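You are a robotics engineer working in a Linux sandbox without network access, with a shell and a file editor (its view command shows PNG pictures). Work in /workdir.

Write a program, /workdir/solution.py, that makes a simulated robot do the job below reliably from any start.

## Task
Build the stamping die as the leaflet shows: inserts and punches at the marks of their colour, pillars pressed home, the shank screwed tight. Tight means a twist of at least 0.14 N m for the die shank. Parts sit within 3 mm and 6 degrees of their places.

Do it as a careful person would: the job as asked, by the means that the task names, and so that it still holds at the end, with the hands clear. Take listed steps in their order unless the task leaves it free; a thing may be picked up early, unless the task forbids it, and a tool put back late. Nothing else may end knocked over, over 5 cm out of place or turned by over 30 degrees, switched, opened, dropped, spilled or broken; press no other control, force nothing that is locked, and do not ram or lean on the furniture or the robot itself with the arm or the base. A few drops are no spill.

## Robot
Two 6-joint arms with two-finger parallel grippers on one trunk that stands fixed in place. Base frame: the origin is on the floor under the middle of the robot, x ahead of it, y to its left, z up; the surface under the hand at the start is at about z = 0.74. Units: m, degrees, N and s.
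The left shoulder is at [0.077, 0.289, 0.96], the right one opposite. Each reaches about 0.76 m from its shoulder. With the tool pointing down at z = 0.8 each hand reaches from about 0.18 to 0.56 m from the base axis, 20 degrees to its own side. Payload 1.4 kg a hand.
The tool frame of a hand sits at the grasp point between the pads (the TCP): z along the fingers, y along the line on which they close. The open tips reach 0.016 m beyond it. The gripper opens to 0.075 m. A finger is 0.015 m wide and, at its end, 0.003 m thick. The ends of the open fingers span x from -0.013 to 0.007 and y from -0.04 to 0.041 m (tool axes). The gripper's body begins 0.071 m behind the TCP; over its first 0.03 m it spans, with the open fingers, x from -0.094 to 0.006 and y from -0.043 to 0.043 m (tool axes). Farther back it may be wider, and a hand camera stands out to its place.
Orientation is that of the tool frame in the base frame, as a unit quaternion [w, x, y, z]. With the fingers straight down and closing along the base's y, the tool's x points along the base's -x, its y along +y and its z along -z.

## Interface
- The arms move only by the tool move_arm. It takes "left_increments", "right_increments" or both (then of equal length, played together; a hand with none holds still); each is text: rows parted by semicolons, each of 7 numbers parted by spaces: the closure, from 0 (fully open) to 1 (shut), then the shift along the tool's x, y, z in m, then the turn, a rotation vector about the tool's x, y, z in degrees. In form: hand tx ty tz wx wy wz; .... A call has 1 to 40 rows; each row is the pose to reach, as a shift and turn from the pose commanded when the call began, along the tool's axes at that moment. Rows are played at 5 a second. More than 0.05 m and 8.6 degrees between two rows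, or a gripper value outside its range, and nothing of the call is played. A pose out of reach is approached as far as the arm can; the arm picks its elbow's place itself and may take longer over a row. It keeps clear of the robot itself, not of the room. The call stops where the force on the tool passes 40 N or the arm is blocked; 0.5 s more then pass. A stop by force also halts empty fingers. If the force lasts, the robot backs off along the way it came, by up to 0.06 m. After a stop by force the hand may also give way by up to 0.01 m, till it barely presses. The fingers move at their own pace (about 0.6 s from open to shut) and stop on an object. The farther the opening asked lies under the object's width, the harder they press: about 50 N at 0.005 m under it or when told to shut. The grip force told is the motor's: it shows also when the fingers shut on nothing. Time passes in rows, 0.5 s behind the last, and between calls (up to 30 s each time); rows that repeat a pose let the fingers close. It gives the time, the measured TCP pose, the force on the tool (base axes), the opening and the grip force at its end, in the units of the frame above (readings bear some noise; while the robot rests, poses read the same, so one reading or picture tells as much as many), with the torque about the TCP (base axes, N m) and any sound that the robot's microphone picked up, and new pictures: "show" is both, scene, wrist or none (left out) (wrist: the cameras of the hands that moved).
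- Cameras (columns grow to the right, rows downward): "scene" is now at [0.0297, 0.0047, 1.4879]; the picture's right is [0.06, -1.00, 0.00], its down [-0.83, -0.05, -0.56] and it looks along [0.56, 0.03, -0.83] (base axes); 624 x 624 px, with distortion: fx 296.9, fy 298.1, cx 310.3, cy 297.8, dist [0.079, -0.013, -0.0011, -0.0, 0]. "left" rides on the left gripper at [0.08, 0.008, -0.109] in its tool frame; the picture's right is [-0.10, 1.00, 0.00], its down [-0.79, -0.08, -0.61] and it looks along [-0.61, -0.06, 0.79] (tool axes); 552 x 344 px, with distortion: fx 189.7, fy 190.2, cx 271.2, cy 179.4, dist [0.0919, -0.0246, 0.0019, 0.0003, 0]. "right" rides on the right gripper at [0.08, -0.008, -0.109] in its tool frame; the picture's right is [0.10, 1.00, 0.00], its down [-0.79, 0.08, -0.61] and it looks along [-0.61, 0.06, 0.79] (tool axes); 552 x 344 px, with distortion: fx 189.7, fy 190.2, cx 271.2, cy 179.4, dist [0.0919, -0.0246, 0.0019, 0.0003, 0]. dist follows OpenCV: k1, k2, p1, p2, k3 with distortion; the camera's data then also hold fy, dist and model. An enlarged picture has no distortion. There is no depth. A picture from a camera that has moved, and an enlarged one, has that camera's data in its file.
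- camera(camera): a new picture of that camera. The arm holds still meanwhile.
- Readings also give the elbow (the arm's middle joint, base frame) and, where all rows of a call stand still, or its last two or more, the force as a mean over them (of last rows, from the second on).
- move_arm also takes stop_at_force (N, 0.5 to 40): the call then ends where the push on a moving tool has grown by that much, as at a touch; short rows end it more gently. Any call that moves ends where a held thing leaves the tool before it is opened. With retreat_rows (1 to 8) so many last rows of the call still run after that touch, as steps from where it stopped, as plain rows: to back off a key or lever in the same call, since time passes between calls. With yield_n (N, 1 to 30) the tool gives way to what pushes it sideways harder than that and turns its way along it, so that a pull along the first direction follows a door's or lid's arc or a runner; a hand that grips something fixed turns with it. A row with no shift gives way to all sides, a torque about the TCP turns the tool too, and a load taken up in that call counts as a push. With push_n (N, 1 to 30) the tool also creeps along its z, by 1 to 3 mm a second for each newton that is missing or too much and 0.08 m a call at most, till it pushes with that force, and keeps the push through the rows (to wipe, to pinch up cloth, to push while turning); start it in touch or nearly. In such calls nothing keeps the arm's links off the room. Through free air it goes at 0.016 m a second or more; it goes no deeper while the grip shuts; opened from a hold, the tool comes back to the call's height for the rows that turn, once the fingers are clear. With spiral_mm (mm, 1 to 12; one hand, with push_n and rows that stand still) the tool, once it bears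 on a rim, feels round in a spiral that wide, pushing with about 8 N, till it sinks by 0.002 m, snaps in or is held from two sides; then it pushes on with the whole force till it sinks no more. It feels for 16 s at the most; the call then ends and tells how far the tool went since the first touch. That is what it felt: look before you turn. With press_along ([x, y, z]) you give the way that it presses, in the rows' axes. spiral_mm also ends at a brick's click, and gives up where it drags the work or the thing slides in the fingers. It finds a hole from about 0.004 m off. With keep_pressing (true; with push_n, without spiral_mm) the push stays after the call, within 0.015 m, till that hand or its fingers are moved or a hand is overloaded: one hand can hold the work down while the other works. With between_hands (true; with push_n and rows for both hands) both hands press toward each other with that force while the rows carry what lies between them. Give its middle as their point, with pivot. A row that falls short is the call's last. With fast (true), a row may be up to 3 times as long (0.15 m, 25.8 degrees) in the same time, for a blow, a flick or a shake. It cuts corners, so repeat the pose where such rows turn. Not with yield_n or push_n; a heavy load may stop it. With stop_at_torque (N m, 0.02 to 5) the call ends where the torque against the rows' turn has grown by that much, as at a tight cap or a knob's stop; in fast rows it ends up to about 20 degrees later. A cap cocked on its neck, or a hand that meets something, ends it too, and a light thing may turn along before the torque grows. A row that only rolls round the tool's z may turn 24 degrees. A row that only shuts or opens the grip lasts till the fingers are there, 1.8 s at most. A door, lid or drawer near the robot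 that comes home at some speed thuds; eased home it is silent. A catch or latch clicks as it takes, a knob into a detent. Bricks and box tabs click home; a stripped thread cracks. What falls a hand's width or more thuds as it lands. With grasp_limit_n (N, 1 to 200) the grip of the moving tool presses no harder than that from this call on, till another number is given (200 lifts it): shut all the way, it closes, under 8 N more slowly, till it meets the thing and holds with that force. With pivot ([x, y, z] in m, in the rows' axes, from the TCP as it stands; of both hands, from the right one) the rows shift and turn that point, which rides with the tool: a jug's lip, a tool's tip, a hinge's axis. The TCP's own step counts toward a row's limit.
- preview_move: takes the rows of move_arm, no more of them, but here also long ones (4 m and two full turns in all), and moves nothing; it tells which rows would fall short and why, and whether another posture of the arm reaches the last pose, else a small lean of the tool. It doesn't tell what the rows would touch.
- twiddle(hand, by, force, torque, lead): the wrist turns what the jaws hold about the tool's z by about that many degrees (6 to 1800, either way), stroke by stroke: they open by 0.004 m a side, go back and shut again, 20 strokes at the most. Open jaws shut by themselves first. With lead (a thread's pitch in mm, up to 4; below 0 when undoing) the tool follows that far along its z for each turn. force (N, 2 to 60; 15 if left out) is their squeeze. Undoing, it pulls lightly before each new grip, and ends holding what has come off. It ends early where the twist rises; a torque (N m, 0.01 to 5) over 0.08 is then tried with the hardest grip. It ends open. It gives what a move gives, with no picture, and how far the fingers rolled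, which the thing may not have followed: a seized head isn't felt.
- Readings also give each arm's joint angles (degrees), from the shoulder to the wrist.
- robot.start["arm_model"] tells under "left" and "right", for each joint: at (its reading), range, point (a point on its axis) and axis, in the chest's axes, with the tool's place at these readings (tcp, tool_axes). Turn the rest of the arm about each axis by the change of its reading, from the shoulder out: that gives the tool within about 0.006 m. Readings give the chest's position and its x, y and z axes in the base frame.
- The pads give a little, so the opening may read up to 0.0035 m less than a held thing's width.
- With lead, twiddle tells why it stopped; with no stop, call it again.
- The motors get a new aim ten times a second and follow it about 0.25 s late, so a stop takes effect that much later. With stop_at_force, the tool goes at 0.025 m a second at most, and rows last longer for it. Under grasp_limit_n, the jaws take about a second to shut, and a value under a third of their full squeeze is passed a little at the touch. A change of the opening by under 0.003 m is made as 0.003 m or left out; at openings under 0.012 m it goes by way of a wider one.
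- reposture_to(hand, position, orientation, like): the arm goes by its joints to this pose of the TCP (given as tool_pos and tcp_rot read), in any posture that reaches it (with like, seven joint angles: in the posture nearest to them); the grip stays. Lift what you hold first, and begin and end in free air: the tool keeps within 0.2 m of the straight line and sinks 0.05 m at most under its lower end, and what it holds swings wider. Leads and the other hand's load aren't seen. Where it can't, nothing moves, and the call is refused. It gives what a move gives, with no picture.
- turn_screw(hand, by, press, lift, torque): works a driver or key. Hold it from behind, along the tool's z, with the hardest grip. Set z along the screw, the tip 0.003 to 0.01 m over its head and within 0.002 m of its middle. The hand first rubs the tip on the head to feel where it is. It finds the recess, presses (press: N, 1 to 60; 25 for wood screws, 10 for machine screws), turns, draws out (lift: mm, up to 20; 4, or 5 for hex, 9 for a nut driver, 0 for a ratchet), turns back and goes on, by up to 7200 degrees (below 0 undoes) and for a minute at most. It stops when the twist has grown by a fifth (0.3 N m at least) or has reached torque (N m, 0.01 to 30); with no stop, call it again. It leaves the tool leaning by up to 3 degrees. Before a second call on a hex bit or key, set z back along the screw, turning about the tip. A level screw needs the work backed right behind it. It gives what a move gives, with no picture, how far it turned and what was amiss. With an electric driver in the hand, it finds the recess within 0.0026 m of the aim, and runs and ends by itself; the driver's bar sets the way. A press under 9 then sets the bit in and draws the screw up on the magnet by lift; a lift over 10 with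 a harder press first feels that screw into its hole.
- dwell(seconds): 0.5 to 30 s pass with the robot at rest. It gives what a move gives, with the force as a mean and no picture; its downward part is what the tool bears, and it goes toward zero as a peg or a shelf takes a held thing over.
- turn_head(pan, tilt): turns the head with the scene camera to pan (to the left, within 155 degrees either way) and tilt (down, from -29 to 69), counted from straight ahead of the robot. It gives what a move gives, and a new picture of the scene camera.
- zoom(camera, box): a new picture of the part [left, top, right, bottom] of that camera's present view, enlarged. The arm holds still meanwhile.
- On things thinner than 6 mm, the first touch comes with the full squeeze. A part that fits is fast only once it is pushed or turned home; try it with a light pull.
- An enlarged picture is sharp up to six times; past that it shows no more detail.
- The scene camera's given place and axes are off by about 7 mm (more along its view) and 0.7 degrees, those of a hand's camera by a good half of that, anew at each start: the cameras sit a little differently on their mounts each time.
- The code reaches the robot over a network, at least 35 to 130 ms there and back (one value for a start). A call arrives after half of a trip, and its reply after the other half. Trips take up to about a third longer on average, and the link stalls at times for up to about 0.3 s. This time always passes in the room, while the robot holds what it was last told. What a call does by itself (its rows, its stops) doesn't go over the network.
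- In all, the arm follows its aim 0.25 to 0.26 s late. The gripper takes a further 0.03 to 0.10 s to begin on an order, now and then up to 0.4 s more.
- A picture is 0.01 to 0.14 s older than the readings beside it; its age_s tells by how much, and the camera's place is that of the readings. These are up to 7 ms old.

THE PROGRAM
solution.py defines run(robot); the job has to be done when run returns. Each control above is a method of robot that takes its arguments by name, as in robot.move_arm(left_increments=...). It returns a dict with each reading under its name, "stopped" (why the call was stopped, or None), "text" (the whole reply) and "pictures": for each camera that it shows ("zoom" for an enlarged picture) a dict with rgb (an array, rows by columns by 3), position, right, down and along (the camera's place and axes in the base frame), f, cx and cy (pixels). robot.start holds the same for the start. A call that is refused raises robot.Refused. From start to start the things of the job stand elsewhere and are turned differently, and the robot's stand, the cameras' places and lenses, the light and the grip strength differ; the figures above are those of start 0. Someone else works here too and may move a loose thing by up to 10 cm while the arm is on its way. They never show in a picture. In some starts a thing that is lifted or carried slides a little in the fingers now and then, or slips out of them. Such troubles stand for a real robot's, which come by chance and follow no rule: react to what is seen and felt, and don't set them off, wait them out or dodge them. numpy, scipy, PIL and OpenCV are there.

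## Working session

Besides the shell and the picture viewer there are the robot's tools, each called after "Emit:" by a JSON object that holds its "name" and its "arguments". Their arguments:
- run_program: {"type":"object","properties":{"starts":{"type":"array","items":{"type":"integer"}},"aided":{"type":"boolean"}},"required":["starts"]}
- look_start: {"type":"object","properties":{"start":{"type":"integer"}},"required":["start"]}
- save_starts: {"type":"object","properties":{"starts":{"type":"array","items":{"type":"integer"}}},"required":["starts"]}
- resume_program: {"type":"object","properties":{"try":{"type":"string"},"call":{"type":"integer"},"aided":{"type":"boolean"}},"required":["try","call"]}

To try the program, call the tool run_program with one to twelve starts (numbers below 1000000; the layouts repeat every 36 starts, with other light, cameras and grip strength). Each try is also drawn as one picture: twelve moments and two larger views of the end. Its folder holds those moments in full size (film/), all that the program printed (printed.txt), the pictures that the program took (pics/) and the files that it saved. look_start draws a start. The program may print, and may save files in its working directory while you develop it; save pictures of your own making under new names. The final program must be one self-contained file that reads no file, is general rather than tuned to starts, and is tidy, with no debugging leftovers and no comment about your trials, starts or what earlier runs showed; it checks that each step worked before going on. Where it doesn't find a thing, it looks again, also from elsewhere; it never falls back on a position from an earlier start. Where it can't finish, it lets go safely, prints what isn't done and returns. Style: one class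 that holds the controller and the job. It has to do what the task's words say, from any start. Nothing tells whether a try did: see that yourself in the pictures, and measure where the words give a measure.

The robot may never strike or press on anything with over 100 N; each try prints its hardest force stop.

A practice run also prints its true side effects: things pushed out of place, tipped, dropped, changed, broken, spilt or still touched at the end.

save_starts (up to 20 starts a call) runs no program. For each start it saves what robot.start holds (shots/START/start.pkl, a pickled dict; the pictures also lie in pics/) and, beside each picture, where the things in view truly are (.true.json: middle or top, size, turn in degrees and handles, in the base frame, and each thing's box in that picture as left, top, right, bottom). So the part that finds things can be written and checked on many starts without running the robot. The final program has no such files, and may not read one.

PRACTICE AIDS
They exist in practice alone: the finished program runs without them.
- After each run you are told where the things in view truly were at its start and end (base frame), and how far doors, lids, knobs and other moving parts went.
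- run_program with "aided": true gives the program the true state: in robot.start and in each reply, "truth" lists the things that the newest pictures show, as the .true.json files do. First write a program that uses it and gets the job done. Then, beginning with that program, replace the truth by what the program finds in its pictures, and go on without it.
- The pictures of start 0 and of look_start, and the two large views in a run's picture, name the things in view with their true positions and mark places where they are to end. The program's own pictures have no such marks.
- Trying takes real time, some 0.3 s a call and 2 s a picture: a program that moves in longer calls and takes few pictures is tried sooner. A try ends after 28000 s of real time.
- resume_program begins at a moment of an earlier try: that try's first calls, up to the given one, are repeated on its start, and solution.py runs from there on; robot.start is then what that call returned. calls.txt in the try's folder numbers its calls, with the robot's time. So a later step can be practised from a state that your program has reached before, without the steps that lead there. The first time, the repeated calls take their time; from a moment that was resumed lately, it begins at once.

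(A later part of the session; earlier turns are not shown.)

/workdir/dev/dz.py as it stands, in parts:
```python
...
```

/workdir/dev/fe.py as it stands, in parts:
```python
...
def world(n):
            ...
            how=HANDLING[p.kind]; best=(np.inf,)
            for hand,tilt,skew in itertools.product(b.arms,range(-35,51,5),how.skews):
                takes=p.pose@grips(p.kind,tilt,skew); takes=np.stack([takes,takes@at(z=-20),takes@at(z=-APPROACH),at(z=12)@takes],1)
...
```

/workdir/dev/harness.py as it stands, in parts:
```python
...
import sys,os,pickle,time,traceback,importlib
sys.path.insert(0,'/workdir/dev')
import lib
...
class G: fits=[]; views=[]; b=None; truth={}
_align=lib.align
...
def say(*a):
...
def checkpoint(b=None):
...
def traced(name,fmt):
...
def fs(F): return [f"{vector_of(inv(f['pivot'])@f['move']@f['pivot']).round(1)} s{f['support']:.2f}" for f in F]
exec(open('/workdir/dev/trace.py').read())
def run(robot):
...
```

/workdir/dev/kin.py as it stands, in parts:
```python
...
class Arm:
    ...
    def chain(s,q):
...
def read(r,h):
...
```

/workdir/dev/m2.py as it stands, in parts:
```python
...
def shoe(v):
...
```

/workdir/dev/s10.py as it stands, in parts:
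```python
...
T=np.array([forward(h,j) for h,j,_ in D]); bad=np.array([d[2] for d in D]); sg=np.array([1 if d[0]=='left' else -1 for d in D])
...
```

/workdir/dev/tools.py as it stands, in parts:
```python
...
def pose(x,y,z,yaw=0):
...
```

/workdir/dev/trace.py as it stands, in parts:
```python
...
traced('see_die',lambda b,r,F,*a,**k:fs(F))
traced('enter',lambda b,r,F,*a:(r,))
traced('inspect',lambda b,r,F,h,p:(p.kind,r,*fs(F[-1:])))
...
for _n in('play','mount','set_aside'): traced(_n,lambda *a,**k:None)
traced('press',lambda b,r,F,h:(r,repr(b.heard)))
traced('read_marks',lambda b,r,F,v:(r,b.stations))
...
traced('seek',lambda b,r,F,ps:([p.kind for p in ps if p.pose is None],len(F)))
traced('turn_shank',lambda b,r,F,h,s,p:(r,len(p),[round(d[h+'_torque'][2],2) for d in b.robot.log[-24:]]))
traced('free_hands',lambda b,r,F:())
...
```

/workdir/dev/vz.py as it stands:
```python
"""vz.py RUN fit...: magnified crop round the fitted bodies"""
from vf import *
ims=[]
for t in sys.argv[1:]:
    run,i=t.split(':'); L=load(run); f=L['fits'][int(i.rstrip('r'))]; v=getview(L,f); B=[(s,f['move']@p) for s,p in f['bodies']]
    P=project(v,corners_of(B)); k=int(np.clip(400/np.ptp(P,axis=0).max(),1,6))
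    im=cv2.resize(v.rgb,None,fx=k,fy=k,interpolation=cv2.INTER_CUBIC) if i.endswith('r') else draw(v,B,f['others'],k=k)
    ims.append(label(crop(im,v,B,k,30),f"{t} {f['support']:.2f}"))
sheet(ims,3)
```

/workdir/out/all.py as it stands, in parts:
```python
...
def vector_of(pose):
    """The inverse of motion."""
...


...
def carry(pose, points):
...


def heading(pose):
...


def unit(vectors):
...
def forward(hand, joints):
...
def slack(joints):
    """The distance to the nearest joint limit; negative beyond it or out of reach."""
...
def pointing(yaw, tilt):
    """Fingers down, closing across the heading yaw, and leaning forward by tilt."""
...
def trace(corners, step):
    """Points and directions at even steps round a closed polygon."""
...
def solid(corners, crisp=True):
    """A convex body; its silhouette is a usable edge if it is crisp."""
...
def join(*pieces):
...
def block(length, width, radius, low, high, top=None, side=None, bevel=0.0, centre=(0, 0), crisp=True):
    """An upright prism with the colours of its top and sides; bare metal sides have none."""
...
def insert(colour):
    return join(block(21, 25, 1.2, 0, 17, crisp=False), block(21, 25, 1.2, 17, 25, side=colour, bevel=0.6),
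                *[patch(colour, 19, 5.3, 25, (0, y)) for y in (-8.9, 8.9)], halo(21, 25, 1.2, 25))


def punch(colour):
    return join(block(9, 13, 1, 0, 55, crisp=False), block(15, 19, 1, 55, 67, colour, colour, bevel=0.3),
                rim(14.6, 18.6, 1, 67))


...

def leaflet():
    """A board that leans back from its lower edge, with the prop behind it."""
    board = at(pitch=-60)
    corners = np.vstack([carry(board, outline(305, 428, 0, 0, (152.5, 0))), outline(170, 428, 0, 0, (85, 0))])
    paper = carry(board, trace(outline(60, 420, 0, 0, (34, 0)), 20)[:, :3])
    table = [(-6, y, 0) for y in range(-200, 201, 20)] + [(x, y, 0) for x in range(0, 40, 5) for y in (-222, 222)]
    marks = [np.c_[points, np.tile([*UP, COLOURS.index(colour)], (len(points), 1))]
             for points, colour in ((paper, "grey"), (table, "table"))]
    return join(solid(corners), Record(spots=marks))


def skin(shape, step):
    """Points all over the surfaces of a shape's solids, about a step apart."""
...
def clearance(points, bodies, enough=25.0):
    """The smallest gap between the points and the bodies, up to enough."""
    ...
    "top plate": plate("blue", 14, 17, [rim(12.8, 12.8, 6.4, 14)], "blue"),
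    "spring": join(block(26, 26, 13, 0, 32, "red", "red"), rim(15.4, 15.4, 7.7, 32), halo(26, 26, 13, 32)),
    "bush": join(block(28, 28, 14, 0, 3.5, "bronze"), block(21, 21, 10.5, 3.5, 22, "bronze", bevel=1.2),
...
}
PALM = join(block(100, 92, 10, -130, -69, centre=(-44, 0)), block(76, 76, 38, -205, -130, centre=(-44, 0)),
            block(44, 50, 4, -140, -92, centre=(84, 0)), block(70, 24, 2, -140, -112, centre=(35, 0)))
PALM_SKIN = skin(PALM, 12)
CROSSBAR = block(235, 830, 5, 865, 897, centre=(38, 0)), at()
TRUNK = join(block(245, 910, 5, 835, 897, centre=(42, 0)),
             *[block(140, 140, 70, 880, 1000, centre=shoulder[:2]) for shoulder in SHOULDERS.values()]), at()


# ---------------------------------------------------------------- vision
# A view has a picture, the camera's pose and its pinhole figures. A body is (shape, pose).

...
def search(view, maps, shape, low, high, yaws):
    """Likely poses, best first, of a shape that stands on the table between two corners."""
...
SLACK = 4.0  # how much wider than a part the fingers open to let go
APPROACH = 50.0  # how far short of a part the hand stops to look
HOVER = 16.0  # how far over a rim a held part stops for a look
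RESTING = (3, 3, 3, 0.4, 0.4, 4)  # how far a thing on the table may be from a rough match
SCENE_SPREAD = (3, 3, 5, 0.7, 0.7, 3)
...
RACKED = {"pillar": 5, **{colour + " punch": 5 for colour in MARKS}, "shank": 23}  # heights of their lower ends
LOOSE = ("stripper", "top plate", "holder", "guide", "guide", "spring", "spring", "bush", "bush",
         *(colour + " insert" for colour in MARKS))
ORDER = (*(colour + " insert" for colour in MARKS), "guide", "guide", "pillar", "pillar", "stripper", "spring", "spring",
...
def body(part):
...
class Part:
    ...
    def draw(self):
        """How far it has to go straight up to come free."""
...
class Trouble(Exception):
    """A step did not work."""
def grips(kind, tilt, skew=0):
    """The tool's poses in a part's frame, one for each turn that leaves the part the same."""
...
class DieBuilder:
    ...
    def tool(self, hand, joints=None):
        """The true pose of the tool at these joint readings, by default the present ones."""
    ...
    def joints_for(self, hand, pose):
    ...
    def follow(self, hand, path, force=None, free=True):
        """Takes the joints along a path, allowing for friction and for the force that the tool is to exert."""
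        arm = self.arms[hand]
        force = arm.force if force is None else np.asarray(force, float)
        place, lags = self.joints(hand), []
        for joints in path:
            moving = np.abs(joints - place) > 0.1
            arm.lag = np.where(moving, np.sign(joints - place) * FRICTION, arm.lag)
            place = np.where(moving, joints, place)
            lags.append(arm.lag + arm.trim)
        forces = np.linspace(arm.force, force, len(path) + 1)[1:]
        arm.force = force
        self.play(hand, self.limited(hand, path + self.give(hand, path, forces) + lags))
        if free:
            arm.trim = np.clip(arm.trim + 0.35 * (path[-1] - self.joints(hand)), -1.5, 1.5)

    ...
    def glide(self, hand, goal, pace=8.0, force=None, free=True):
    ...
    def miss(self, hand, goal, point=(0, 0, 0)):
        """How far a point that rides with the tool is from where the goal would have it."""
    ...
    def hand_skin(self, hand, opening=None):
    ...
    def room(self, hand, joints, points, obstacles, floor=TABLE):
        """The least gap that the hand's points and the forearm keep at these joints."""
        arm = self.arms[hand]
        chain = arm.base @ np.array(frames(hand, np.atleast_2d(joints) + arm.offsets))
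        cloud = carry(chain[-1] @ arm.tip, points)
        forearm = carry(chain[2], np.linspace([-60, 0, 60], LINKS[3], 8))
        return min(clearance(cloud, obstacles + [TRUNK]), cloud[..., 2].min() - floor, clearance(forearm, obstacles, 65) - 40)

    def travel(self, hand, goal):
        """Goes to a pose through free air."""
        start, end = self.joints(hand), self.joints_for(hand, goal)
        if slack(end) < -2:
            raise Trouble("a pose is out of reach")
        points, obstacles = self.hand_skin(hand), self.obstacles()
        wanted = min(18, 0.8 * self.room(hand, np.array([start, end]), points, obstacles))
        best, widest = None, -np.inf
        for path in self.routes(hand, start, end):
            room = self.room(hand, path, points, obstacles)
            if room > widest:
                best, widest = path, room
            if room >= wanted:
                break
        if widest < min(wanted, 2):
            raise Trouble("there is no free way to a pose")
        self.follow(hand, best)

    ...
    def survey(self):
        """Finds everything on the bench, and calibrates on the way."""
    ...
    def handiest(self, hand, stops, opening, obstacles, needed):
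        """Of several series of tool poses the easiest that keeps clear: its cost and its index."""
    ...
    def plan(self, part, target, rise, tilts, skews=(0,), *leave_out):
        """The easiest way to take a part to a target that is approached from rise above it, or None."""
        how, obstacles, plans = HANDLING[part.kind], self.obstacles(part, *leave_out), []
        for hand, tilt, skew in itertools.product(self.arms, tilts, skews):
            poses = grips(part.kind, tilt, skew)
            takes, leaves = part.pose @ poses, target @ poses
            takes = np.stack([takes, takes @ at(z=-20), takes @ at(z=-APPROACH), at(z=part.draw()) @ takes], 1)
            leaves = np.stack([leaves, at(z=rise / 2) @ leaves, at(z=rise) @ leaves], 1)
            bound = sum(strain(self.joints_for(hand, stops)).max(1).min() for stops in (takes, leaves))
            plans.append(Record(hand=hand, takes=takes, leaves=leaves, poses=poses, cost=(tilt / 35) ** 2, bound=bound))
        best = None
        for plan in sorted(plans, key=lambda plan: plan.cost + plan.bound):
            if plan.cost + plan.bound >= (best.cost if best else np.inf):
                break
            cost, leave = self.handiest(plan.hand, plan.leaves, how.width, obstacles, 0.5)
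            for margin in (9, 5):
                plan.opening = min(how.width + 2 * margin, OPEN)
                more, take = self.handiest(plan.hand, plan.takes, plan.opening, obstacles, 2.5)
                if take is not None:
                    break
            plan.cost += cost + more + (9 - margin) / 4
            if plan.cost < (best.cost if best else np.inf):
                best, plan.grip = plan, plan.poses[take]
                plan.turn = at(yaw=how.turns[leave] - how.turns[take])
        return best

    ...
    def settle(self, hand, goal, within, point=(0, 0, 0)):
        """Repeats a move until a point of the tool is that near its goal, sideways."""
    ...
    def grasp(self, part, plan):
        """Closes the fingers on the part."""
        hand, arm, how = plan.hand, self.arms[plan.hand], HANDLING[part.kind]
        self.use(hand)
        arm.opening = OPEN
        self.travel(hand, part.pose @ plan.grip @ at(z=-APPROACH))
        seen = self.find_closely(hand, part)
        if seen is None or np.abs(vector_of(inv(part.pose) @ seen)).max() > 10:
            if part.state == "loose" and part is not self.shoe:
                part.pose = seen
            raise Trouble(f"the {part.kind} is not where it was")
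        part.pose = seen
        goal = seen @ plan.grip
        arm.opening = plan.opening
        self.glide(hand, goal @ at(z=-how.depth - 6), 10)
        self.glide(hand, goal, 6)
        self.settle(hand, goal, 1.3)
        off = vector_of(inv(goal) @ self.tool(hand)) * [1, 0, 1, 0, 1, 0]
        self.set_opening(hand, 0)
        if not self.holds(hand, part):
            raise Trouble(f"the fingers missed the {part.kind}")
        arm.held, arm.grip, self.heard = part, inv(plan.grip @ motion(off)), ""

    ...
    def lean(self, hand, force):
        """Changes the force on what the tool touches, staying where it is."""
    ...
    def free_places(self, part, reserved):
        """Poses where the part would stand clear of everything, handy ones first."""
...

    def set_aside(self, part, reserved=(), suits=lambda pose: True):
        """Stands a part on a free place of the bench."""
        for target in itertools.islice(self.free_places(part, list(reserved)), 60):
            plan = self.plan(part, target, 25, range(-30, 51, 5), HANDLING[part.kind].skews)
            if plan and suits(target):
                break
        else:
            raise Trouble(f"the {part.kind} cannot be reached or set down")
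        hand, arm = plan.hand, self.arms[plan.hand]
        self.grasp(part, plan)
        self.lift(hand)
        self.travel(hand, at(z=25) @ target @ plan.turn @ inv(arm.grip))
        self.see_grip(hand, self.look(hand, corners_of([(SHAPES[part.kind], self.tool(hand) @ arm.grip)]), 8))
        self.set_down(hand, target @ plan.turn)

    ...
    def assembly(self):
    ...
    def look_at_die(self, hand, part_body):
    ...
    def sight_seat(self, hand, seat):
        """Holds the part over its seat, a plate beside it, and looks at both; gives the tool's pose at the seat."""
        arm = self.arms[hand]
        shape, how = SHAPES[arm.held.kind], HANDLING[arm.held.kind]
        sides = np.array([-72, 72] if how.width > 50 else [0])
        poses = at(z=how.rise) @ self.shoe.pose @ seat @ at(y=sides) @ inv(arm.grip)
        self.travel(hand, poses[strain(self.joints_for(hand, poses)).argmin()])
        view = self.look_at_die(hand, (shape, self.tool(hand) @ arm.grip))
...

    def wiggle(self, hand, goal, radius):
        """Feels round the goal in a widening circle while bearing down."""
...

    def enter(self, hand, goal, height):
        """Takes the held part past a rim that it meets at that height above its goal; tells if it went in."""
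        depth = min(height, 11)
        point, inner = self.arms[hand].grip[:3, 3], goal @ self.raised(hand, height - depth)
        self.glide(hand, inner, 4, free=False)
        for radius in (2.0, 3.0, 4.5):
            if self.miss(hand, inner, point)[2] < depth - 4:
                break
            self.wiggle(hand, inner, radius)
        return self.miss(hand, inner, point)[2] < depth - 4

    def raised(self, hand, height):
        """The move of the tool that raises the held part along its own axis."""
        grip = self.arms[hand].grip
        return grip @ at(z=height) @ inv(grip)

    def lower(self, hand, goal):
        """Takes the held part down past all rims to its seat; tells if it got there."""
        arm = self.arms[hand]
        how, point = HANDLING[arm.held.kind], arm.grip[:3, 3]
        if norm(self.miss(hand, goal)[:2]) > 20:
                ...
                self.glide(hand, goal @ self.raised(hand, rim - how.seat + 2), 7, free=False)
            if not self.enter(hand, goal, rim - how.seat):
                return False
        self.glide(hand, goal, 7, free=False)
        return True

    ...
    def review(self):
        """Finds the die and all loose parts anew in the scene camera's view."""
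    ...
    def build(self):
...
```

```bash
cd /workdir
cat > dev/ed.py <<'E'
def sub(f,a,b):
    f='/workdir/src/'+[n for n in __import__('os').listdir('/workdir/src') if n.startswith(f+'_')][0]
    s=open(f).read(); assert s.count(a)==1,(f,s.count(a),a); open(f,'w').write(s.replace(a,b))
def cut(f,a,z,b):
    f='/workdir/src/'+[n for n in __import__('os').listdir('/workdir/src') if n.startswith(f+'_')][0]
    s=open(f).read(); i=s.index(a); j=s.index(z,i) if z else len(s); open(f,'w').write(s[:i]+b+s[j:])
E
python3 - <<'E'
import sys; sys.path.insert(0,'/workdir/dev')
from ed import *
cut('b','PALM = join(',None,'''PALM = join(block(100, 92, 10, -130, -69, centre=(-44, 0)), block(76, 76, 38, -205, -130, centre=(-44, 0)),
            wedge(22, (66, -96), (98, -109), (98, -122), (75, -145), (6, -140), (6, -112)))
PALM_SKIN = skin(PALM, 12)
CROSSBAR = block(244, 880, 5, 805, 852, centre=(42, 0)), at()
# The robot refuses poses in which this hull of the hand enters this hull of the trunk.
HULL = skin(join(block(82, 104, 1, -72, -38, centre=(-42, 0)), block(66, 66, 33, -205, -110, centre=(-44, 0)),
                 wedge(1, (69, -106), (89, -111), (71, -142), (20, -115))), 14)
TRUNK = join(block(264, 884, 8, 795, 860, centre=(42, 0)),
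             *[block(142, 142, 71, 873, 1011, centre=shoulder[:2]) for shoulder in SHOULDERS.values()]), at()
''')
sub('b','''def leaflet():''','''def wedge(half_width, *profile):
    return solid(np.array([(x, y, z) for x, z in profile for y in (-half_width, half_width)], float))


def leaflet():''')
sub('b','block(21, 25, 1.2, 17, 25, side=colour, bevel=0.6)','block(21.3, 25.3, 1.2, 17, 25, side=colour, bevel=0.7)')
sub('b','''block(15, 19, 1, 55, 67, colour, colour, bevel=0.3),
                rim(14.6, 18.6, 1, 67))''','''block(15.25, 19.3, 1, 55, 67, colour, colour, bevel=0.3),
                rim(14.8, 18.9, 1, 67))''')
sub('b','block(26, 26, 13, 0, 32, "red", "red"), rim(15.4, 15.4, 7.7, 32)','block(25.5, 25.5, 12.75, 0, 32, "red", "red"), rim(15.2, 15.2, 7.6, 32)')
cut('d','        cloud = carry(chain[-1] @ arm.tip, points)','    def travel','''        cloud = carry(chain[-1] @ arm.tip, points)
        forearm = carry(chain[2], np.linspace([-60, 0, 60], LINKS[3], 8))
        return min(clearance(cloud, obstacles), clearance(forearm, obstacles, 65) - 40,
                   clearance(carry(forward(hand, joints), HULL), [TRUNK]),
                   cloud[..., 2].min() - floor, cloud[:, :len(PALM_SKIN), 2].min() - TABLE)

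''')
sub('d','''        if free:
            arm.trim''','''        if free and self.tool(hand)[2, 3] < self.tool(hand, path[-1])[2, 3] + 3.5:
            arm.trim''')
cut('g','    def wiggle','    def raised','''    def enter(self, hand, goal, height):
        """Takes the held part past a rim that it meets at that height above its goal.

        While the part lands on the rim, it hops to places round about. Gives the goal that led in, or None.
        """
        depth, point = min(height, 11), self.arms[hand].grip[:3, 3]
        ahead = unit(goal[:3, 0] * [1, 1, 0])
        for count, (along, across) in enumerate(HOPS):
            aim = at(*(along * ahead + across * np.cross(UP, ahead))) @ goal
            inner = aim @ self.raised(hand, height - depth)
            if count:
                above = inner @ self.raised(hand, self.miss(hand, inner, point)[2] + 3)
                self.glide(hand, above, 5, free=False)
                self.settle(hand, above, 0.9, point)
            self.glide(hand, inner, 4, free=False)
            if self.miss(hand, inner, point)[2] < depth - 4:
                return aim
        return None

''')
sub('g','''            if not self.enter(hand, goal, rim - how.seat):
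                return False
''','''            goal = self.enter(hand, goal, rim - how.seat)
            if goal is None:
                return False
''')
sub('d','''RESTING = ''','''HOPS = ((0, 0), (1.7, 0), (-1.7, 0), (0, 1.3), (0, -1.3), (3.4, 0), (-3.4, 0), (2, 1.5), (2, -1.5), (-2, 1.5), (-2, -1.5))
RESTING = ''')
sub('f','range(-30, 51, 5), HANDLING[part.kind].skews)','range(-35, 56, 5), HANDLING[part.kind].skews)')
sub('f','''    def set_aside(self, part, reserved=(), suits=lambda pose: True):
        """Stands a part on a free place of the bench."""
''','''    def slide_out(self, part):
        """Draws a plate that lies too near the trunk outward, with the fingertips pressed on its middle."""
        points, obstacles = skin(SHAPES[part.kind], 10), self.obstacles(part)
        shifts = at(np.arange(6, 46, 3.0))
        gaps = [clearance(carry(shift @ part.pose, points), obstacles) for shift in shifts]
        shift = shifts[np.argmax(np.r_[gaps[1:], 0] < 4)]
        hand = min(self.arms, key=lambda hand: norm(part.pose[:3, 3] - SHOULDERS[hand]))
        turns = np.array(list(itertools.product(range(-30, 31, 10), range(-30, 1, 5))))
        touches = at(*part.pose[:2, 3], TABLE + HANDLING[part.kind].height) @ pointing(*turns.T) @ at(z=-FINGER[0, 0])
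        _, best = self.handiest(hand, np.stack([touches, at(z=20) @ touches, shift @ touches], 1), 0, obstacles, 2.5)
        if best is None:
            raise Trouble(f"the {part.kind} cannot be reached")
        self.use(hand)
        self.arms[hand].opening = 0
        self.travel(hand, at(z=20) @ touches[best])
        self.glide(hand, at(z=-3) @ touches[best], 5, free=False)
        self.lean(hand, -20 * UP)
        self.glide(hand, shift @ self.tool(hand), 3, (8, 0, -20), False)
        self.lean(hand, np.zeros(3))
        self.glide(hand, at(z=30) @ self.tool(hand))
        part.pose = shift @ part.pose
        self.review()

    def set_aside(self, part, reserved=(), suits=lambda pose: True):
        """Stands a part on a free place of the bench."""
''')
E
python3 - <<'E'
import re
s=open('/workdir/dev/trace.py').read()
s=re.sub(r"traced\('wiggle'.*\n","",s)
s=s.replace("traced('enter',lambda b,r,F,*a:(r,))","traced('enter',lambda b,r,F,h,g,ht:(b.arms[h].held.kind,h,None if r is None else (inv(g)@r)[:3,3].round(1)))")
s=s.replace("traced('press',lambda b,r,F,h:(r,repr(b.heard)))",'''def _press(b,r,F,h):
    arm=b.arms[h]; p=arm.held; o=[p.kind,r,repr(b.heard),-arm.force[2]]
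    if G.diag:
        sh=SHAPES[p.kind]; v=b.look_at_die(h,(sh,b.tool(h)@arm.grip)); T=b.tool(h,v.source)
        f=_align(v,[body(q) for q in b.assembly()],[(sh,T@arm.grip)]+v.own,b.shoe.pose@at(z=40),(2.5,2.5,2.5,.6,.6,.5))
        seat=f.move@b.shoe.pose@p.seat; ah=unit(T[:3,0]*[1,1,0]); e=(T@arm.grip-seat)[:3,3]
        o+=['DIAG',h,np.array([e@ah,e@np.cross(UP,ah),e[2]]).round(1),'rot',vector_of(inv(seat)@T@arm.grip)[3:].round(1),round(f.support,2)]
    return o
G.diag=True
traced('press',_press)''')
s=s.replace("[round(d[h+'_torque'][2],2) for d in b.robot.log[-24:]]","[round(d[h+'_torque'][2],2) for d in b.robot.log[-18:] if h+'_torque' in d]")
open('/workdir/dev/trace.py','w').write(s)
E
sed -i 's/range(-35,51,5)/range(-35,56,5)/' dev/fe.py; python3 dev/fe.py 0 2 4 9 11 12 14 17
cat > dev/cfg.py <<'E'
def main(b):
    b.survey(); checkpoint()
    for k in ('stripper','top plate'):
        p=next(p for p in b.parts if p.kind==k); say(k,p.pose[:2,3],heading(p.pose))
        if p.pose[0,3]<400:
            b.slide_out(p); say(k,p.pose[:2,3],heading(p.pose))
    say([(p.kind,p.pose[:2,3].round()) for p in b.parts if p.kind in('holder','guide')])
E
```

```text
0 guide[702 436]:2.1,l,50 spring[ 634 -172]:0.7,r,30 bush[ 653 -251]:0.8,r,30 yellow insert[582 -15]:1.0,l,35
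2 stripper[214 161]:inf spring[212 -97]:0.0,l,-5 spring[ 186 -377]:0.2,r,-15 yellow insert[ 174 -193]:0.9,r,-30 grey insert[ 236 -314]:0.0,r,-5
4 stripper[226 285]:1.8,l,-35 bush[ 227 -113]:0.0,r,-5
9 stripper[235 359]:0.8,l,-25 guide[221 194]:0.3,l,-20 bush[ 655 -161]:1.0,r,35 blue insert[ 233 -151]:0.0,r,-5
11 stripper[217 371]:inf bush[ 634 -387]:0.7,r,25 red insert[ 218 -158]:0.0,r,0
12 stripper[234 391]:0.2,l,-15 red insert[ 239 -121]:0.0,l,0
14 guide[672 428]:1.9,l,45 spring[ 229 -369]:0.0,r,-5 bush[231 127]:0.0,l,-5 blue insert[ 248 -248]:0.0,r,-5
17 bush[723 -72]:4.0,r,55 bush[712  49]:inf
```

Emit:
{"name": "run_program", "arguments": {"starts": [11]}}

```text
start 11: the program ran to its end; ended at 153 s after 59 calls; force stops 0; side effects: none; picture: runs/031_start11/film.png
truly, at the start (base frame, m): die shoe middle [0.512, 0.193, 0.752], turned -76.0 degrees; strip guide middle [0.519, 0.515, 0.754], turned 11.0 degrees; die spring middle [0.379, 0.111, 0.756], turned 42.0 degrees; bronze bush middle [0.634, -0.387, 0.751], turned 127.0 degrees; strip guide middle [0.532, 0.328, 0.754], turned -10.0 degrees; die spring middle [0.271, -0.156, 0.756], turned -149.0 degrees; bronze bush middle [0.291, 0.035, 0.751], turned 130.0 degrees; pilot insert middle [0.218, -0.158, 0.752], turned -56.0 degrees; pilot punch middle [0.49, -0.232, 0.778], turned -90.0 degrees; slot insert middle [0.395, -0.037, 0.752], turned 1.0 degrees; slot punch middle [0.49, -0.149, 0.779], turned -90.0 degrees; form insert middle [0.407, -0.274, 0.752], turned 69.0 degrees; form punch middle [0.49, -0.274, 0.778], turned -90.0 degrees; parting insert middle [0.395, -0.179, 0.752], turned 130.0 degrees; parting punch middle [0.49, -0.19, 0.778], turned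 -90.0 degrees; stripper plate middle [0.217, 0.371, 0.745], turned -95.0 degrees
truly, at the end (base frame, m): die shoe middle [0.512, 0.193, 0.752], turned -76.0 degrees; strip guide middle [0.519, 0.515, 0.754], turned 11.0 degrees; die spring middle [0.379, 0.111, 0.756], turned 42.0 degrees; bronze bush middle [0.634, -0.387, 0.751], turned 127.0 degrees; strip guide middle [0.532, 0.328, 0.754], turned -10.0 degrees; die spring middle [0.271, -0.156, 0.756], turned -149.0 degrees; bronze bush middle [0.291, 0.035, 0.751], turned 130.0 degrees; pilot insert middle [0.218, -0.158, 0.752], turned -56.0 degrees; pilot punch middle [0.49, -0.232, 0.778], turned -90.0 degrees; slot insert middle [0.395, -0.037, 0.752], turned 1.0 degrees; slot punch middle [0.49, -0.149, 0.779], turned -90.0 degrees; form insert middle [0.407, -0.274, 0.752], turned 69.0 degrees; form punch middle [0.49, -0.274, 0.778], turned -90.0 degrees; parting insert middle [0.395, -0.179, 0.752], turned 130.0 degrees; parting punch middle [0.49, -0.19, 0.778], turned -90.0 degrees; stripper plate middle [0.253, 0.371, 0.745], turned -95.0 degrees
[39 t101 f175] stripper [208.4  373.82] 85.8
[49 t128 f224] stripper [244.95 373.71] 85.65
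[49 t128 f224] top plate [369.21 568.66] 81.19
[59 t153 f273] top plate [404.4  565.42] 81.87
[59 t153 f273] [('holder', array([331., 314.])), ('guide', array([509., 520.])), ('guide', array([523., 333.]))]
[59 t153 f273] real 89 cpu 37
```

```bash
cd /workdir; cat > dev/s12.py <<'E'
from fe import *
b=world(17)
for p in b.parts:
    if p.kind=='bush':
        print(p.pose[:2,3])
        for hand in b.arms:
          for tilt in (50,53,55,57):
            takes=p.pose@grips(p.kind,tilt); takes=np.stack([takes,takes@at(z=-20),takes@at(z=-APPROACH),at(z=12)@takes],1)
            J=b.joints_for(hand,takes); s=slack(J).min(1); i=s.argmax()
            if s[i]>-99: print(hand,tilt,J[i,0].round(),J[i,3].round(),s[i].round(),b.room(hand,J[i],b.hand_skin(hand,31),b.obstacles(p),TABLE-12))
E
python3 dev/s12.py
```

```text
[723. -72.]
right 53 [19. 83. 33. 11.  1.  1.] [19. 82. 34. 13.  1.  1.] 9.0 -3.2779191857858905
right 55 [19. 81. 40.  5.  1.  1.] [19. 79. 40.  6.  1.  1.] 16.0 -6.982826749757351
right 57 [19. 79. 45. -0.  1.  1.] [19. 77. 46.  1.  1.  1.] 21.0 -10.001748606751228
[712.  49.]
left 50 [-21.  90.  16.  24.  -2.  -2.] [-21.  89.  17.  25.  -2.  -2.] -8.0 -4.4640073885666425
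left 53 [-21.  82.  36.  10.  -2.  -2.] [-21.  80.  36.  11.  -2.  -2.] 12.0 -7.314219648826793
left 55 [-22.  79.  42.   4.  -2.  -2.] [-22.  78.  43.   5.  -2.  -2.] 18.0 -10.454355476778233
left 57 [-22.  78.  47.  -1.  -2.  -2.] [-22.  76.  48.   0.  -2.  -2.] 23.0 -11.605797018362864
```

View /workdir/shots/17/pics/000_scene.png

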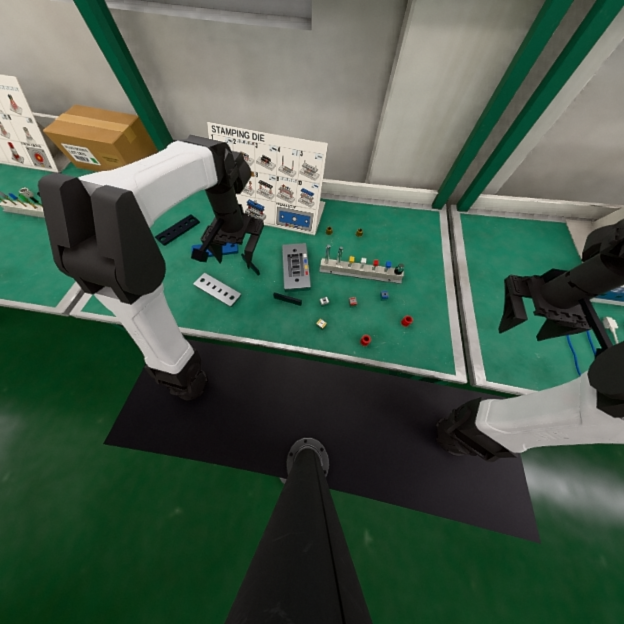

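```bash
cd /workdir; python3 - <<'E'
import sys; sys.path.insert(0,'/workdir/dev')
from ed import *
cut('f','            takes = np.stack([takes, takes @','            bound =','''            takes = at(z=np.linspace(0, max(APPROACH, part.draw()), 4)) @ takes[:, None]
            leaves = at(z=np.linspace(0, rise, 3)) @ leaves[:, None]
''')
sub('f','self.travel(hand, part.pose @ plan.grip @ at(z=-APPROACH))','self.travel(hand, at(z=APPROACH) @ part.pose @ plan.grip)')
sub('f','self.glide(hand, goal @ at(z=-how.depth - 6), 10)','self.glide(hand, at(z=how.depth + 6) @ goal, 10)')
sub('d','# how far short of a part the hand stops to look','# how far above a part the hand stops to look')
sub('d','''HOPS = (''','''ANY_TILT = range(-35, 56, 5)
HOPS = (''')
sub('f','''        for target in itertools.islice(self.free_places(part, list(reserved)), 60):
            plan = self.plan(part, target, 25, range(-35, 56, 5), HANDLING[part.kind].skews)
            if plan and suits(target):
                break
        else:
            raise Trouble(f"the {part.kind} cannot be reached or set down")
''','''        def way_to(target):
            return self.plan(part, target, 25, ANY_TILT, HANDLING[part.kind].skews)

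        if part.kind in PLATES and not way_to(part.pose):
            self.slide_out(part)
        if part.pose is None or not way_to(part.pose):
            raise Trouble(f"the {part.kind} cannot be reached")
        for target in itertools.islice(self.free_places(part, list(reserved)), 60):
            plan = suits(target) and way_to(target)
            if plan:
                break
        else:
            raise Trouble(f"there is no place to set the {part.kind} down")
''')
sub('d','''LOOSE = ("stripper", "top plate", "holder", "guide", "guide", "spring", "spring", "bush", "bush",
         *(colour + " insert" for colour in MARKS))''','''PLATES = ("stripper", "top plate", "holder")
LOOSE = (*PLATES, "guide", "guide", "spring", "spring", "bush", "bush", *(colour + " insert" for colour in MARKS))''')
sub('g','if how.width > 50 else','if arm.held.kind in PLATES else')
E
sed -i 's/takes=np.stack(\[takes,takes@at(z=-20),takes@at(z=-APPROACH),at(z=12)@takes\],1)/takes=at(z=np.linspace(0,50,4))@takes[:,None]/' dev/fe.py; python3 dev/fe.py 0 2 4 9 14 16 17
cat > dev/cfg.py <<'E'
def main(b):
    b.build()
E
cat > dev/sm <<'E'
#!/bin/bash
# short summary of a run's oddities
for d in /workdir/runs/$1*; do echo "== $(basename $d)"; sed 's/np.float64//g; s/  */ /g' $d/trace.txt | grep -E "!!|enter .*(None|[1-9]\.[0-9]?)|inspect .* (None|-?[2-9]\.|[0-9][0-9]\.)|TEXT|overlook \['|review \['|seek \['|fmt|press [a-z ]* False" | grep -v "heard: snap\|inspect shank [3-6]" | cut -c1-${2:-170}; grep -A12 Traceback $d/printed.txt; done
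E
chmod +x dev/sm
```

```text
0 guide[702 436]:2.1,l,50 spring[ 634 -172]:0.8,r,30 bush[ 653 -251]:0.9,r,30 yellow insert[582 -15]:1.0,l,35
2 stripper[214 161]:inf spring[212 -97]:0.0,l,-5 spring[ 186 -377]:0.2,r,-15 yellow insert[ 174 -193]:0.9,r,-30 grey insert[ 236 -314]:0.0,r,-5
4 stripper[226 285]:1.7,l,-35 bush[ 227 -113]:0.0,l,-5
9 stripper[235 359]:0.8,l,-25 guide[221 194]:0.3,l,-20 bush[ 655 -161]:1.0,r,35 blue insert[ 233 -151]:0.0,r,-5
14 guide[672 428]:2.0,l,45 spring[ 229 -369]:0.0,r,-5 bush[231 127]:0.0,l,-5 blue insert[ 248 -248]:0.0,r,-5
16 bush[ 600 -462]:0.5,r,25 bush[ 695 -319]:1.4,r,40 yellow insert[565 -43]:0.8,r,30
17 bush[723 -72]:3.7,r,55 bush[712  49]:inf
```

Emit:
{"name": "run_program", "arguments": {"starts": [2,3,4,5,11,17]}}

```text
start 2: the program ran to its end; ended at 425 s after 157 calls; force stops 0; side effects: none; picture: runs/032_start2/film.png
truly, at the start (base frame, m): die shoe middle [0.394, -0.091, 0.752], turned -152.0 degrees; strip guide middle [0.367, 0.328, 0.754], turned 21.0 degrees; die spring middle [0.212, -0.097, 0.756], turned 116.0 degrees; bronze bush middle [0.534, -0.489, 0.751], turned -148.0 degrees; strip guide middle [0.517, 0.379, 0.754], turned 35.0 degrees; die spring middle [0.186, -0.377, 0.756], turned 72.0 degrees; bronze bush middle [0.361, -0.235, 0.751], turned -85.0 degrees; pilot insert middle [0.29, -0.342, 0.752], turned 110.0 degrees; pilot punch middle [0.44, -0.382, 0.778], turned -90.0 degrees; slot insert middle [0.174, -0.193, 0.752], turned -74.0 degrees; slot punch middle [0.44, -0.299, 0.779], turned -90.0 degrees; form insert middle [0.291, -0.29, 0.752], turned -144.0 degrees; form punch middle [0.44, -0.424, 0.778], turned -90.0 degrees; parting insert middle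 [0.236, -0.314, 0.752], turned 97.0 degrees; parting punch middle [0.44, -0.34, 0.778], turned -90.0 degrees; stripper plate middle [0.214, 0.161, 0.745], turned 72.0 degrees
truly, at the end (base frame, m): die shoe middle [0.355, -0.045, 0.752], turned -153.0 degrees; strip guide middle [0.367, 0.328, 0.754], turned 21.0 degrees; die spring middle [0.212, -0.097, 0.756], turned 116.0 degrees; bronze bush middle [0.534, -0.489, 0.751], turned -148.0 degrees; strip guide middle [0.517, 0.379, 0.754], turned 35.0 degrees; die spring middle [0.186, -0.377, 0.756], turned 72.0 degrees; bronze bush middle [0.361, -0.235, 0.751], turned -85.0 degrees; pilot insert middle [0.39, -0.027, 0.76], turned -153.0 degrees; pilot punch middle [0.44, -0.382, 0.778], turned -90.0 degrees; slot insert middle [0.174, -0.193, 0.752], turned -74.0 degrees; slot punch middle [0.44, -0.299, 0.779], turned -90.0 degrees; form insert middle [0.291, -0.29, 0.752], turned -144.0 degrees; form punch middle [0.44, -0.424, 0.778], turned -90.0 degrees; parting insert middle [0.236, -0.314, 0.752], turned 97.0 degrees; parting punch middle [0.44, -0.34, 0.778], turned -90.0 degrees; stripper plate middle [0.214, 0.161, 0.745], turned 72.0 degrees
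Trouble: a move fell short.
Trouble: a move fell short.
Trouble: a move fell short.
Trouble: a move fell short.
Trouble: a move fell short.
Not done: yellow insert, blue insert, grey insert, guide, guide, pillar, pillar, stripper, spring, spring, bush, bush, holder, red punch, yellow punch, blue punch, grey punch, top plate, shank, tightening the shank
[157 t425 f401] real 252 cpu 74

start 3: the program ran to its end; ended at 2759 s after 1518 calls; force stops 0; side effects: none; picture: runs/032_start3/film.png
truly, at the start (base frame, m): die shoe middle [0.454, -0.01, 0.752], turned -83.0 degrees; strip guide middle [0.446, 0.175, 0.754], turned 155.0 degrees; die spring middle [0.626, -0.225, 0.756], turned 119.0 degrees; bronze bush middle [0.622, -0.336, 0.751], turned 124.0 degrees; strip guide middle [0.582, 0.358, 0.754], turned 50.0 degrees; die spring middle [0.277, -0.053, 0.756], turned 137.0 degrees; bronze bush middle [0.236, -0.373, 0.751], turned -6.0 degrees; pilot insert middle [0.268, -0.186, 0.752], turned 170.0 degrees; pilot punch middle [0.49, -0.332, 0.778], turned -90.0 degrees; slot insert middle [0.385, -0.161, 0.752], turned -89.0 degrees; slot punch middle [0.49, -0.249, 0.779], turned -90.0 degrees; form insert middle [0.287, -0.31, 0.752], turned 125.0 degrees; form punch middle [0.49, -0.374, 0.778], turned -90.0 degrees; parting insert middle [0.423, -0.223, 0.752], turned 49.0 degrees; parting punch middle [0.49, -0.29, 0.778], turned -90.0 degrees; stripper plate middle [0.296, 0.107, 0.745], turned -64.0 degrees
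truly, at the end (base frame, m): die shoe middle [0.366, 0.004, 0.752], turned -83.0 degrees; strip guide middle [0.344, 0.001, 0.762], turned 97.0 degrees; bronze bush middle [0.374, -0.062, 0.829], turned 160.0 degrees; strip guide middle [0.388, 0.007, 0.762], turned -83.0 degrees; die spring middle [0.358, 0.069, 0.802], turned 156.0 degrees; bronze bush middle [0.357, 0.069, 0.829], turned -42.0 degrees; pilot insert middle [0.361, 0.042, 0.76], turned -83.0 degrees; pilot punch middle [0.361, 0.042, 0.81], turned 97.0 degrees; slot insert middle [0.364, 0.017, 0.76], turned -83.0 degrees; slot punch middle [0.363, 0.016, 0.81], turned -82.0 degrees; form insert middle [0.367, -0.01, 0.76], turned -83.0 degrees; form punch middle [0.367, -0.01, 0.81], turned 98.0 degrees; parting insert middle [0.37, -0.035, 0.76], turned 97.0 degrees; parting punch middle [0.37, -0.036, 0.81], turned -83.0 degrees; stripper plate middle [0.366, 0.003, 0.781], turned -83.0 degrees; punch plate middle [0.365, 0.004, 0.827], turned 97.0 degrees
Trouble: the top plate does not go in.
Trouble: the top plate does not go in.
Trouble: the top plate does not go in.
Trouble: the top plate does not go in.
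Trouble: the top plate does not go in.
Not done: top plate, shank, tightening the shank
[1518 t2759 f445] real 1255 cpu 75

start 4: the program ran to its end; ended at 2792 s after 1652 calls; force stops 0; side effects: none; picture: runs/032_start4/film.png
truly, at the start (base frame, m): die shoe middle [0.367, 0.081, 0.752], turned 172.0 degrees; strip guide middle [0.365, 0.432, 0.754], turned 163.0 degrees; die spring middle [0.392, -0.234, 0.756], turned 60.0 degrees; bronze bush middle [0.408, -0.408, 0.751], turned 53.0 degrees; strip guide middle [0.574, 0.165, 0.754], turned 115.0 degrees; die spring middle [0.426, -0.048, 0.756], turned -4.0 degrees; bronze bush middle [0.227, -0.113, 0.751], turned 85.0 degrees; pilot insert middle [0.267, -0.264, 0.752], turned 112.0 degrees; pilot punch middle [0.49, -0.232, 0.778], turned -90.0 degrees; slot insert middle [0.273, -0.01, 0.752], turned 160.0 degrees; slot punch middle [0.49, -0.149, 0.779], turned -90.0 degrees; form insert middle [0.43, -0.144, 0.752], turned 30.0 degrees; form punch middle [0.49, -0.274, 0.778], turned -90.0 degrees; parting insert middle [0.295, -0.135, 0.752], turned -55.0 degrees; parting punch middle [0.49, -0.19, 0.778], turned -90.0 degrees; stripper plate middle [0.226, 0.285, 0.745], turned -99.0 degrees
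truly, at the end (base frame, m): die shoe middle [0.303, 0.04, 0.752], turned 172.0 degrees; strip guide middle [0.3, 0.018, 0.762], turned 172.0 degrees; die spring middle [0.237, 0.049, 0.802], turned 121.0 degrees; bronze bush middle [0.237, 0.048, 0.829], turned 139.0 degrees; strip guide middle [0.306, 0.062, 0.762], turned 172.0 degrees; die spring middle [0.367, 0.031, 0.802], turned 17.0 degrees; bronze bush middle [0.368, 0.031, 0.829], turned 17.0 degrees; pilot insert middle [0.341, 0.034, 0.76], turned 172.0 degrees; pilot punch middle [0.341, 0.034, 0.81], turned 172.0 degrees; slot insert middle [0.316, 0.038, 0.76], turned 172.0 degrees; slot punch middle [0.315, 0.038, 0.81], turned 172.0 degrees; form insert middle [0.29, 0.042, 0.76], turned -8.0 degrees; form punch middle [0.289, 0.04, 0.81], turned 172.0 degrees; parting insert middle [0.265, 0.045, 0.76], turned -8.0 degrees; parting punch middle [0.263, 0.045, 0.81], turned 172.0 degrees; stripper plate middle [0.303, 0.039, 0.781], turned 172.0 degrees
Trouble: a move fell short.
Trouble: a move fell short.
Trouble: stopped in row 6 (left hand): the held thing left the tool; the commanded pose is now the measured one.
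Trouble: stopped in row 11 (left hand): the held thing left the tool; the commanded pose is now the measured one.
Trouble: the top plate does not go in.
Trouble: the top plate does not go in.
Trouble: the top plate does not go in.
Trouble: the top plate does not go in.
Trouble: the top plate does not go in.
Not done: top plate, shank, tightening the shank
[1652 t2792 f605] real 1320 cpu 93

start 5: the program ran to its end; ended at 2591 s after 1512 calls; force stops 0; side effects: none; picture: runs/032_start5/film.png
truly, at the start (base frame, m): die shoe middle [0.284, 0.072, 0.752], turned 92.0 degrees; strip guide middle [0.527, 0.334, 0.754], turned -126.0 degrees; die spring middle [0.391, -0.103, 0.756], turned -97.0 degrees; bronze bush middle [0.458, -0.074, 0.751], turned 30.0 degrees; strip guide middle [0.538, 0.483, 0.754], turned 20.0 degrees; die spring middle [0.534, -0.482, 0.756], turned -9.0 degrees; bronze bush middle [0.257, -0.387, 0.751], turned 125.0 degrees; pilot insert middle [0.305, -0.273, 0.752], turned -78.0 degrees; pilot punch middle [0.49, -0.332, 0.778], turned -90.0 degrees; slot insert middle [0.303, -0.078, 0.752], turned 166.0 degrees; slot punch middle [0.49, -0.249, 0.779], turned -90.0 degrees; form insert middle [0.567, -0.332, 0.752], turned -148.0 degrees; form punch middle [0.49, -0.374, 0.778], turned -90.0 degrees; parting insert middle [0.354, -0.241, 0.752], turned 121.0 degrees; parting punch middle [0.49, -0.29, 0.778], turned -90.0 degrees; stripper plate middle [0.286, 0.322, 0.745], turned 96.0 degrees
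truly, at the end (base frame, m): die shoe middle [0.304, 0.042, 0.752], turned 92.0 degrees; strip guide middle [0.326, 0.042, 0.762], turned 92.0 degrees; die spring middle [0.305, -0.025, 0.802], turned -79.0 degrees; bronze bush middle [0.305, -0.025, 0.829], turned 78.0 degrees; strip guide middle [0.282, 0.041, 0.762], turned -88.0 degrees; die spring middle [0.301, 0.107, 0.802], turned 78.0 degrees; bronze bush middle [0.302, 0.107, 0.829], turned -119.0 degrees; pilot insert middle [0.305, 0.002, 0.76], turned 92.0 degrees; pilot punch middle [0.304, 0.002, 0.81], turned 91.0 degrees; slot insert middle [0.304, 0.028, 0.76], turned -88.0 degrees; slot punch middle [0.304, 0.028, 0.81], turned -89.0 degrees; form insert middle [0.304, 0.054, 0.76], turned -88.0 degrees; form punch middle [0.303, 0.054, 0.81], turned 91.0 degrees; parting insert middle [0.303, 0.081, 0.76], turned -88.0 degrees; parting punch middle [0.303, 0.08, 0.81], turned 91.0 degrees; stripper plate middle [0.304, 0.041, 0.781], turned 91.0 degrees
Trouble: the yellow insert is not where it was.
Trouble: the top plate does not go in.
Trouble: the top plate does not go in.
Trouble: the top plate does not go in.
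Trouble: the top plate does not go in.
Trouble: the top plate does not go in.
Not done: top plate, shank, tightening the shank
[1512 t2591 f496] real 1302 cpu 78

start 11: the program ran to its end; ended at 732 s after 444 calls; force stops 0; side effects: pd rail0 is still touched; picture: runs/032_start11/film.png
truly, at the start (base frame, m): die shoe middle [0.512, 0.193, 0.752], turned -76.0 degrees; strip guide middle [0.519, 0.515, 0.754], turned 11.0 degrees; die spring middle [0.379, 0.111, 0.756], turned 42.0 degrees; bronze bush middle [0.634, -0.387, 0.751], turned 127.0 degrees; strip guide middle [0.532, 0.328, 0.754], turned -10.0 degrees; die spring middle [0.271, -0.156, 0.756], turned -149.0 degrees; bronze bush middle [0.291, 0.035, 0.751], turned 130.0 degrees; pilot insert middle [0.218, -0.158, 0.752], turned -56.0 degrees; pilot punch middle [0.49, -0.232, 0.778], turned -90.0 degrees; slot insert middle [0.395, -0.037, 0.752], turned 1.0 degrees; slot punch middle [0.49, -0.149, 0.779], turned -90.0 degrees; form insert middle [0.407, -0.274, 0.752], turned 69.0 degrees; form punch middle [0.49, -0.274, 0.778], turned -90.0 degrees; parting insert middle [0.395, -0.179, 0.752], turned 130.0 degrees; parting punch middle [0.49, -0.19, 0.778], turned -90.0 degrees; stripper plate middle [0.217, 0.371, 0.745], turned -95.0 degrees
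truly, at the end (base frame, m): die shoe middle [0.343, 0.011, 0.752], turned -77.0 degrees; strip guide middle [0.367, 0.005, 0.881], turned -76.0 degrees; die spring middle [0.25, -0.062, 0.756], turned 12.0 degrees; bronze bush middle [0.634, -0.387, 0.751], turned 127.0 degrees; strip guide middle [0.321, 0.006, 0.762], turned -77.0 degrees; die spring middle [0.271, -0.156, 0.756], turned -149.0 degrees; bronze bush middle [0.228, -0.003, 0.751], turned 113.0 degrees; pilot insert middle [0.334, 0.049, 0.76], turned 103.0 degrees; pilot punch middle [0.49, -0.232, 0.778], turned -90.0 degrees; slot insert middle [0.34, 0.024, 0.76], turned 104.0 degrees; slot punch middle [0.49, -0.149, 0.779], turned -90.0 degrees; form insert middle [0.346, -0.001, 0.76], turned 103.0 degrees; form punch middle [0.49, -0.274, 0.778], turned -90.0 degrees; parting insert middle [0.352, -0.027, 0.76], turned -77.0 degrees; parting punch middle [0.49, -0.19, 0.778], turned -90.0 degrees; stripper plate middle [0.217, 0.371, 0.745], turned -95.0 degrees
Trouble: a move fell short.
Trouble: a move fell short.
Trouble: a move fell short.
Trouble: the guide does not go in.
Trouble: a pose is out of reach.
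Trouble: a pose is out of reach.
Trouble: a pose is out of reach.
Trouble: a pose is out of reach.
Trouble: a pose is out of reach.
Trouble: a pose is out of reach.
Trouble: a pose is out of reach.
Trouble: a pose is out of reach.
Trouble: a pose is out of reach.
Not done: guide, pillar, pillar, stripper, spring, spring, bush, bush, holder, red punch, yellow punch, blue punch, grey punch, top plate, shank, tightening the shank
[444 t732 f455] real 387 cpu 66

start 17: the program ran to its end; ended at 836 s after 463 calls; force stops 0; side effects: none; picture: runs/032_start17/film.png
truly, at the start (base frame, m): die shoe middle [0.515, 0.146, 0.752], turned 15.0 degrees; strip guide middle [0.495, 0.312, 0.754], turned -129.0 degrees; die spring middle [0.365, -0.25, 0.756], turned -107.0 degrees; bronze bush middle [0.723, -0.072, 0.751], turned -72.0 degrees; strip guide middle [0.377, 0.146, 0.754], turned 83.0 degrees; die spring middle [0.276, -0.124, 0.756], turned 117.0 degrees; bronze bush middle [0.712, 0.049, 0.751], turned -124.0 degrees; pilot insert middle [0.404, -0.074, 0.752], turned 107.0 degrees; pilot punch middle [0.54, -0.132, 0.778], turned -90.0 degrees; slot insert middle [0.306, 0.019, 0.752], turned -28.0 degrees; slot punch middle [0.54, -0.049, 0.779], turned -90.0 degrees; form insert middle [0.448, -0.178, 0.752], turned -77.0 degrees; form punch middle [0.54, -0.174, 0.778], turned -90.0 degrees; parting insert middle [0.389, 0.021, 0.752], turned 29.0 degrees; parting punch middle [0.54, -0.09, 0.778], turned -90.0 degrees; stripper plate middle [0.376, 0.397, 0.745], turned -112.0 degrees
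truly, at the end (base frame, m): die shoe middle [0.354, 0.055, 0.752], turned 15.0 degrees; strip guide middle [0.348, 0.076, 0.762], turned -165.0 degrees; die spring middle [0.417, 0.071, 0.802], turned -65.0 degrees; bronze bush middle [0.418, 0.072, 0.829], turned -79.0 degrees; strip guide middle [0.359, 0.033, 0.762], turned -165.0 degrees; die spring middle [0.29, 0.038, 0.802], turned 138.0 degrees; bronze bush middle [0.29, 0.038, 0.829], turned -139.0 degrees; pilot insert middle [0.316, 0.045, 0.76], turned 15.0 degrees; pilot punch middle [0.54, -0.132, 0.778], turned -90.0 degrees; slot insert middle [0.342, 0.051, 0.76], turned 14.0 degrees; slot punch middle [0.54, -0.049, 0.779], turned -90.0 degrees; form insert middle [0.367, 0.058, 0.76], turned -165.0 degrees; form punch middle [0.54, -0.174, 0.778], turned -90.0 degrees; parting insert middle [0.392, 0.065, 0.76], turned 15.0 degrees; parting punch middle [0.54, -0.09, 0.778], turned -90.0 degrees; stripper plate middle [0.354, 0.055, 0.781], turned -165.0 degrees
Trouble: the holder cannot be reached.
Trouble: the holder cannot be reached.
Trouble: the holder cannot be reached.
Trouble: the holder cannot be reached.
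Trouble: the holder cannot be reached.
Not done: holder, red punch, yellow punch, blue punch, grey punch, top plate, shank, tightening the shank
[463 t831 f406] real 415 cpu 65
```

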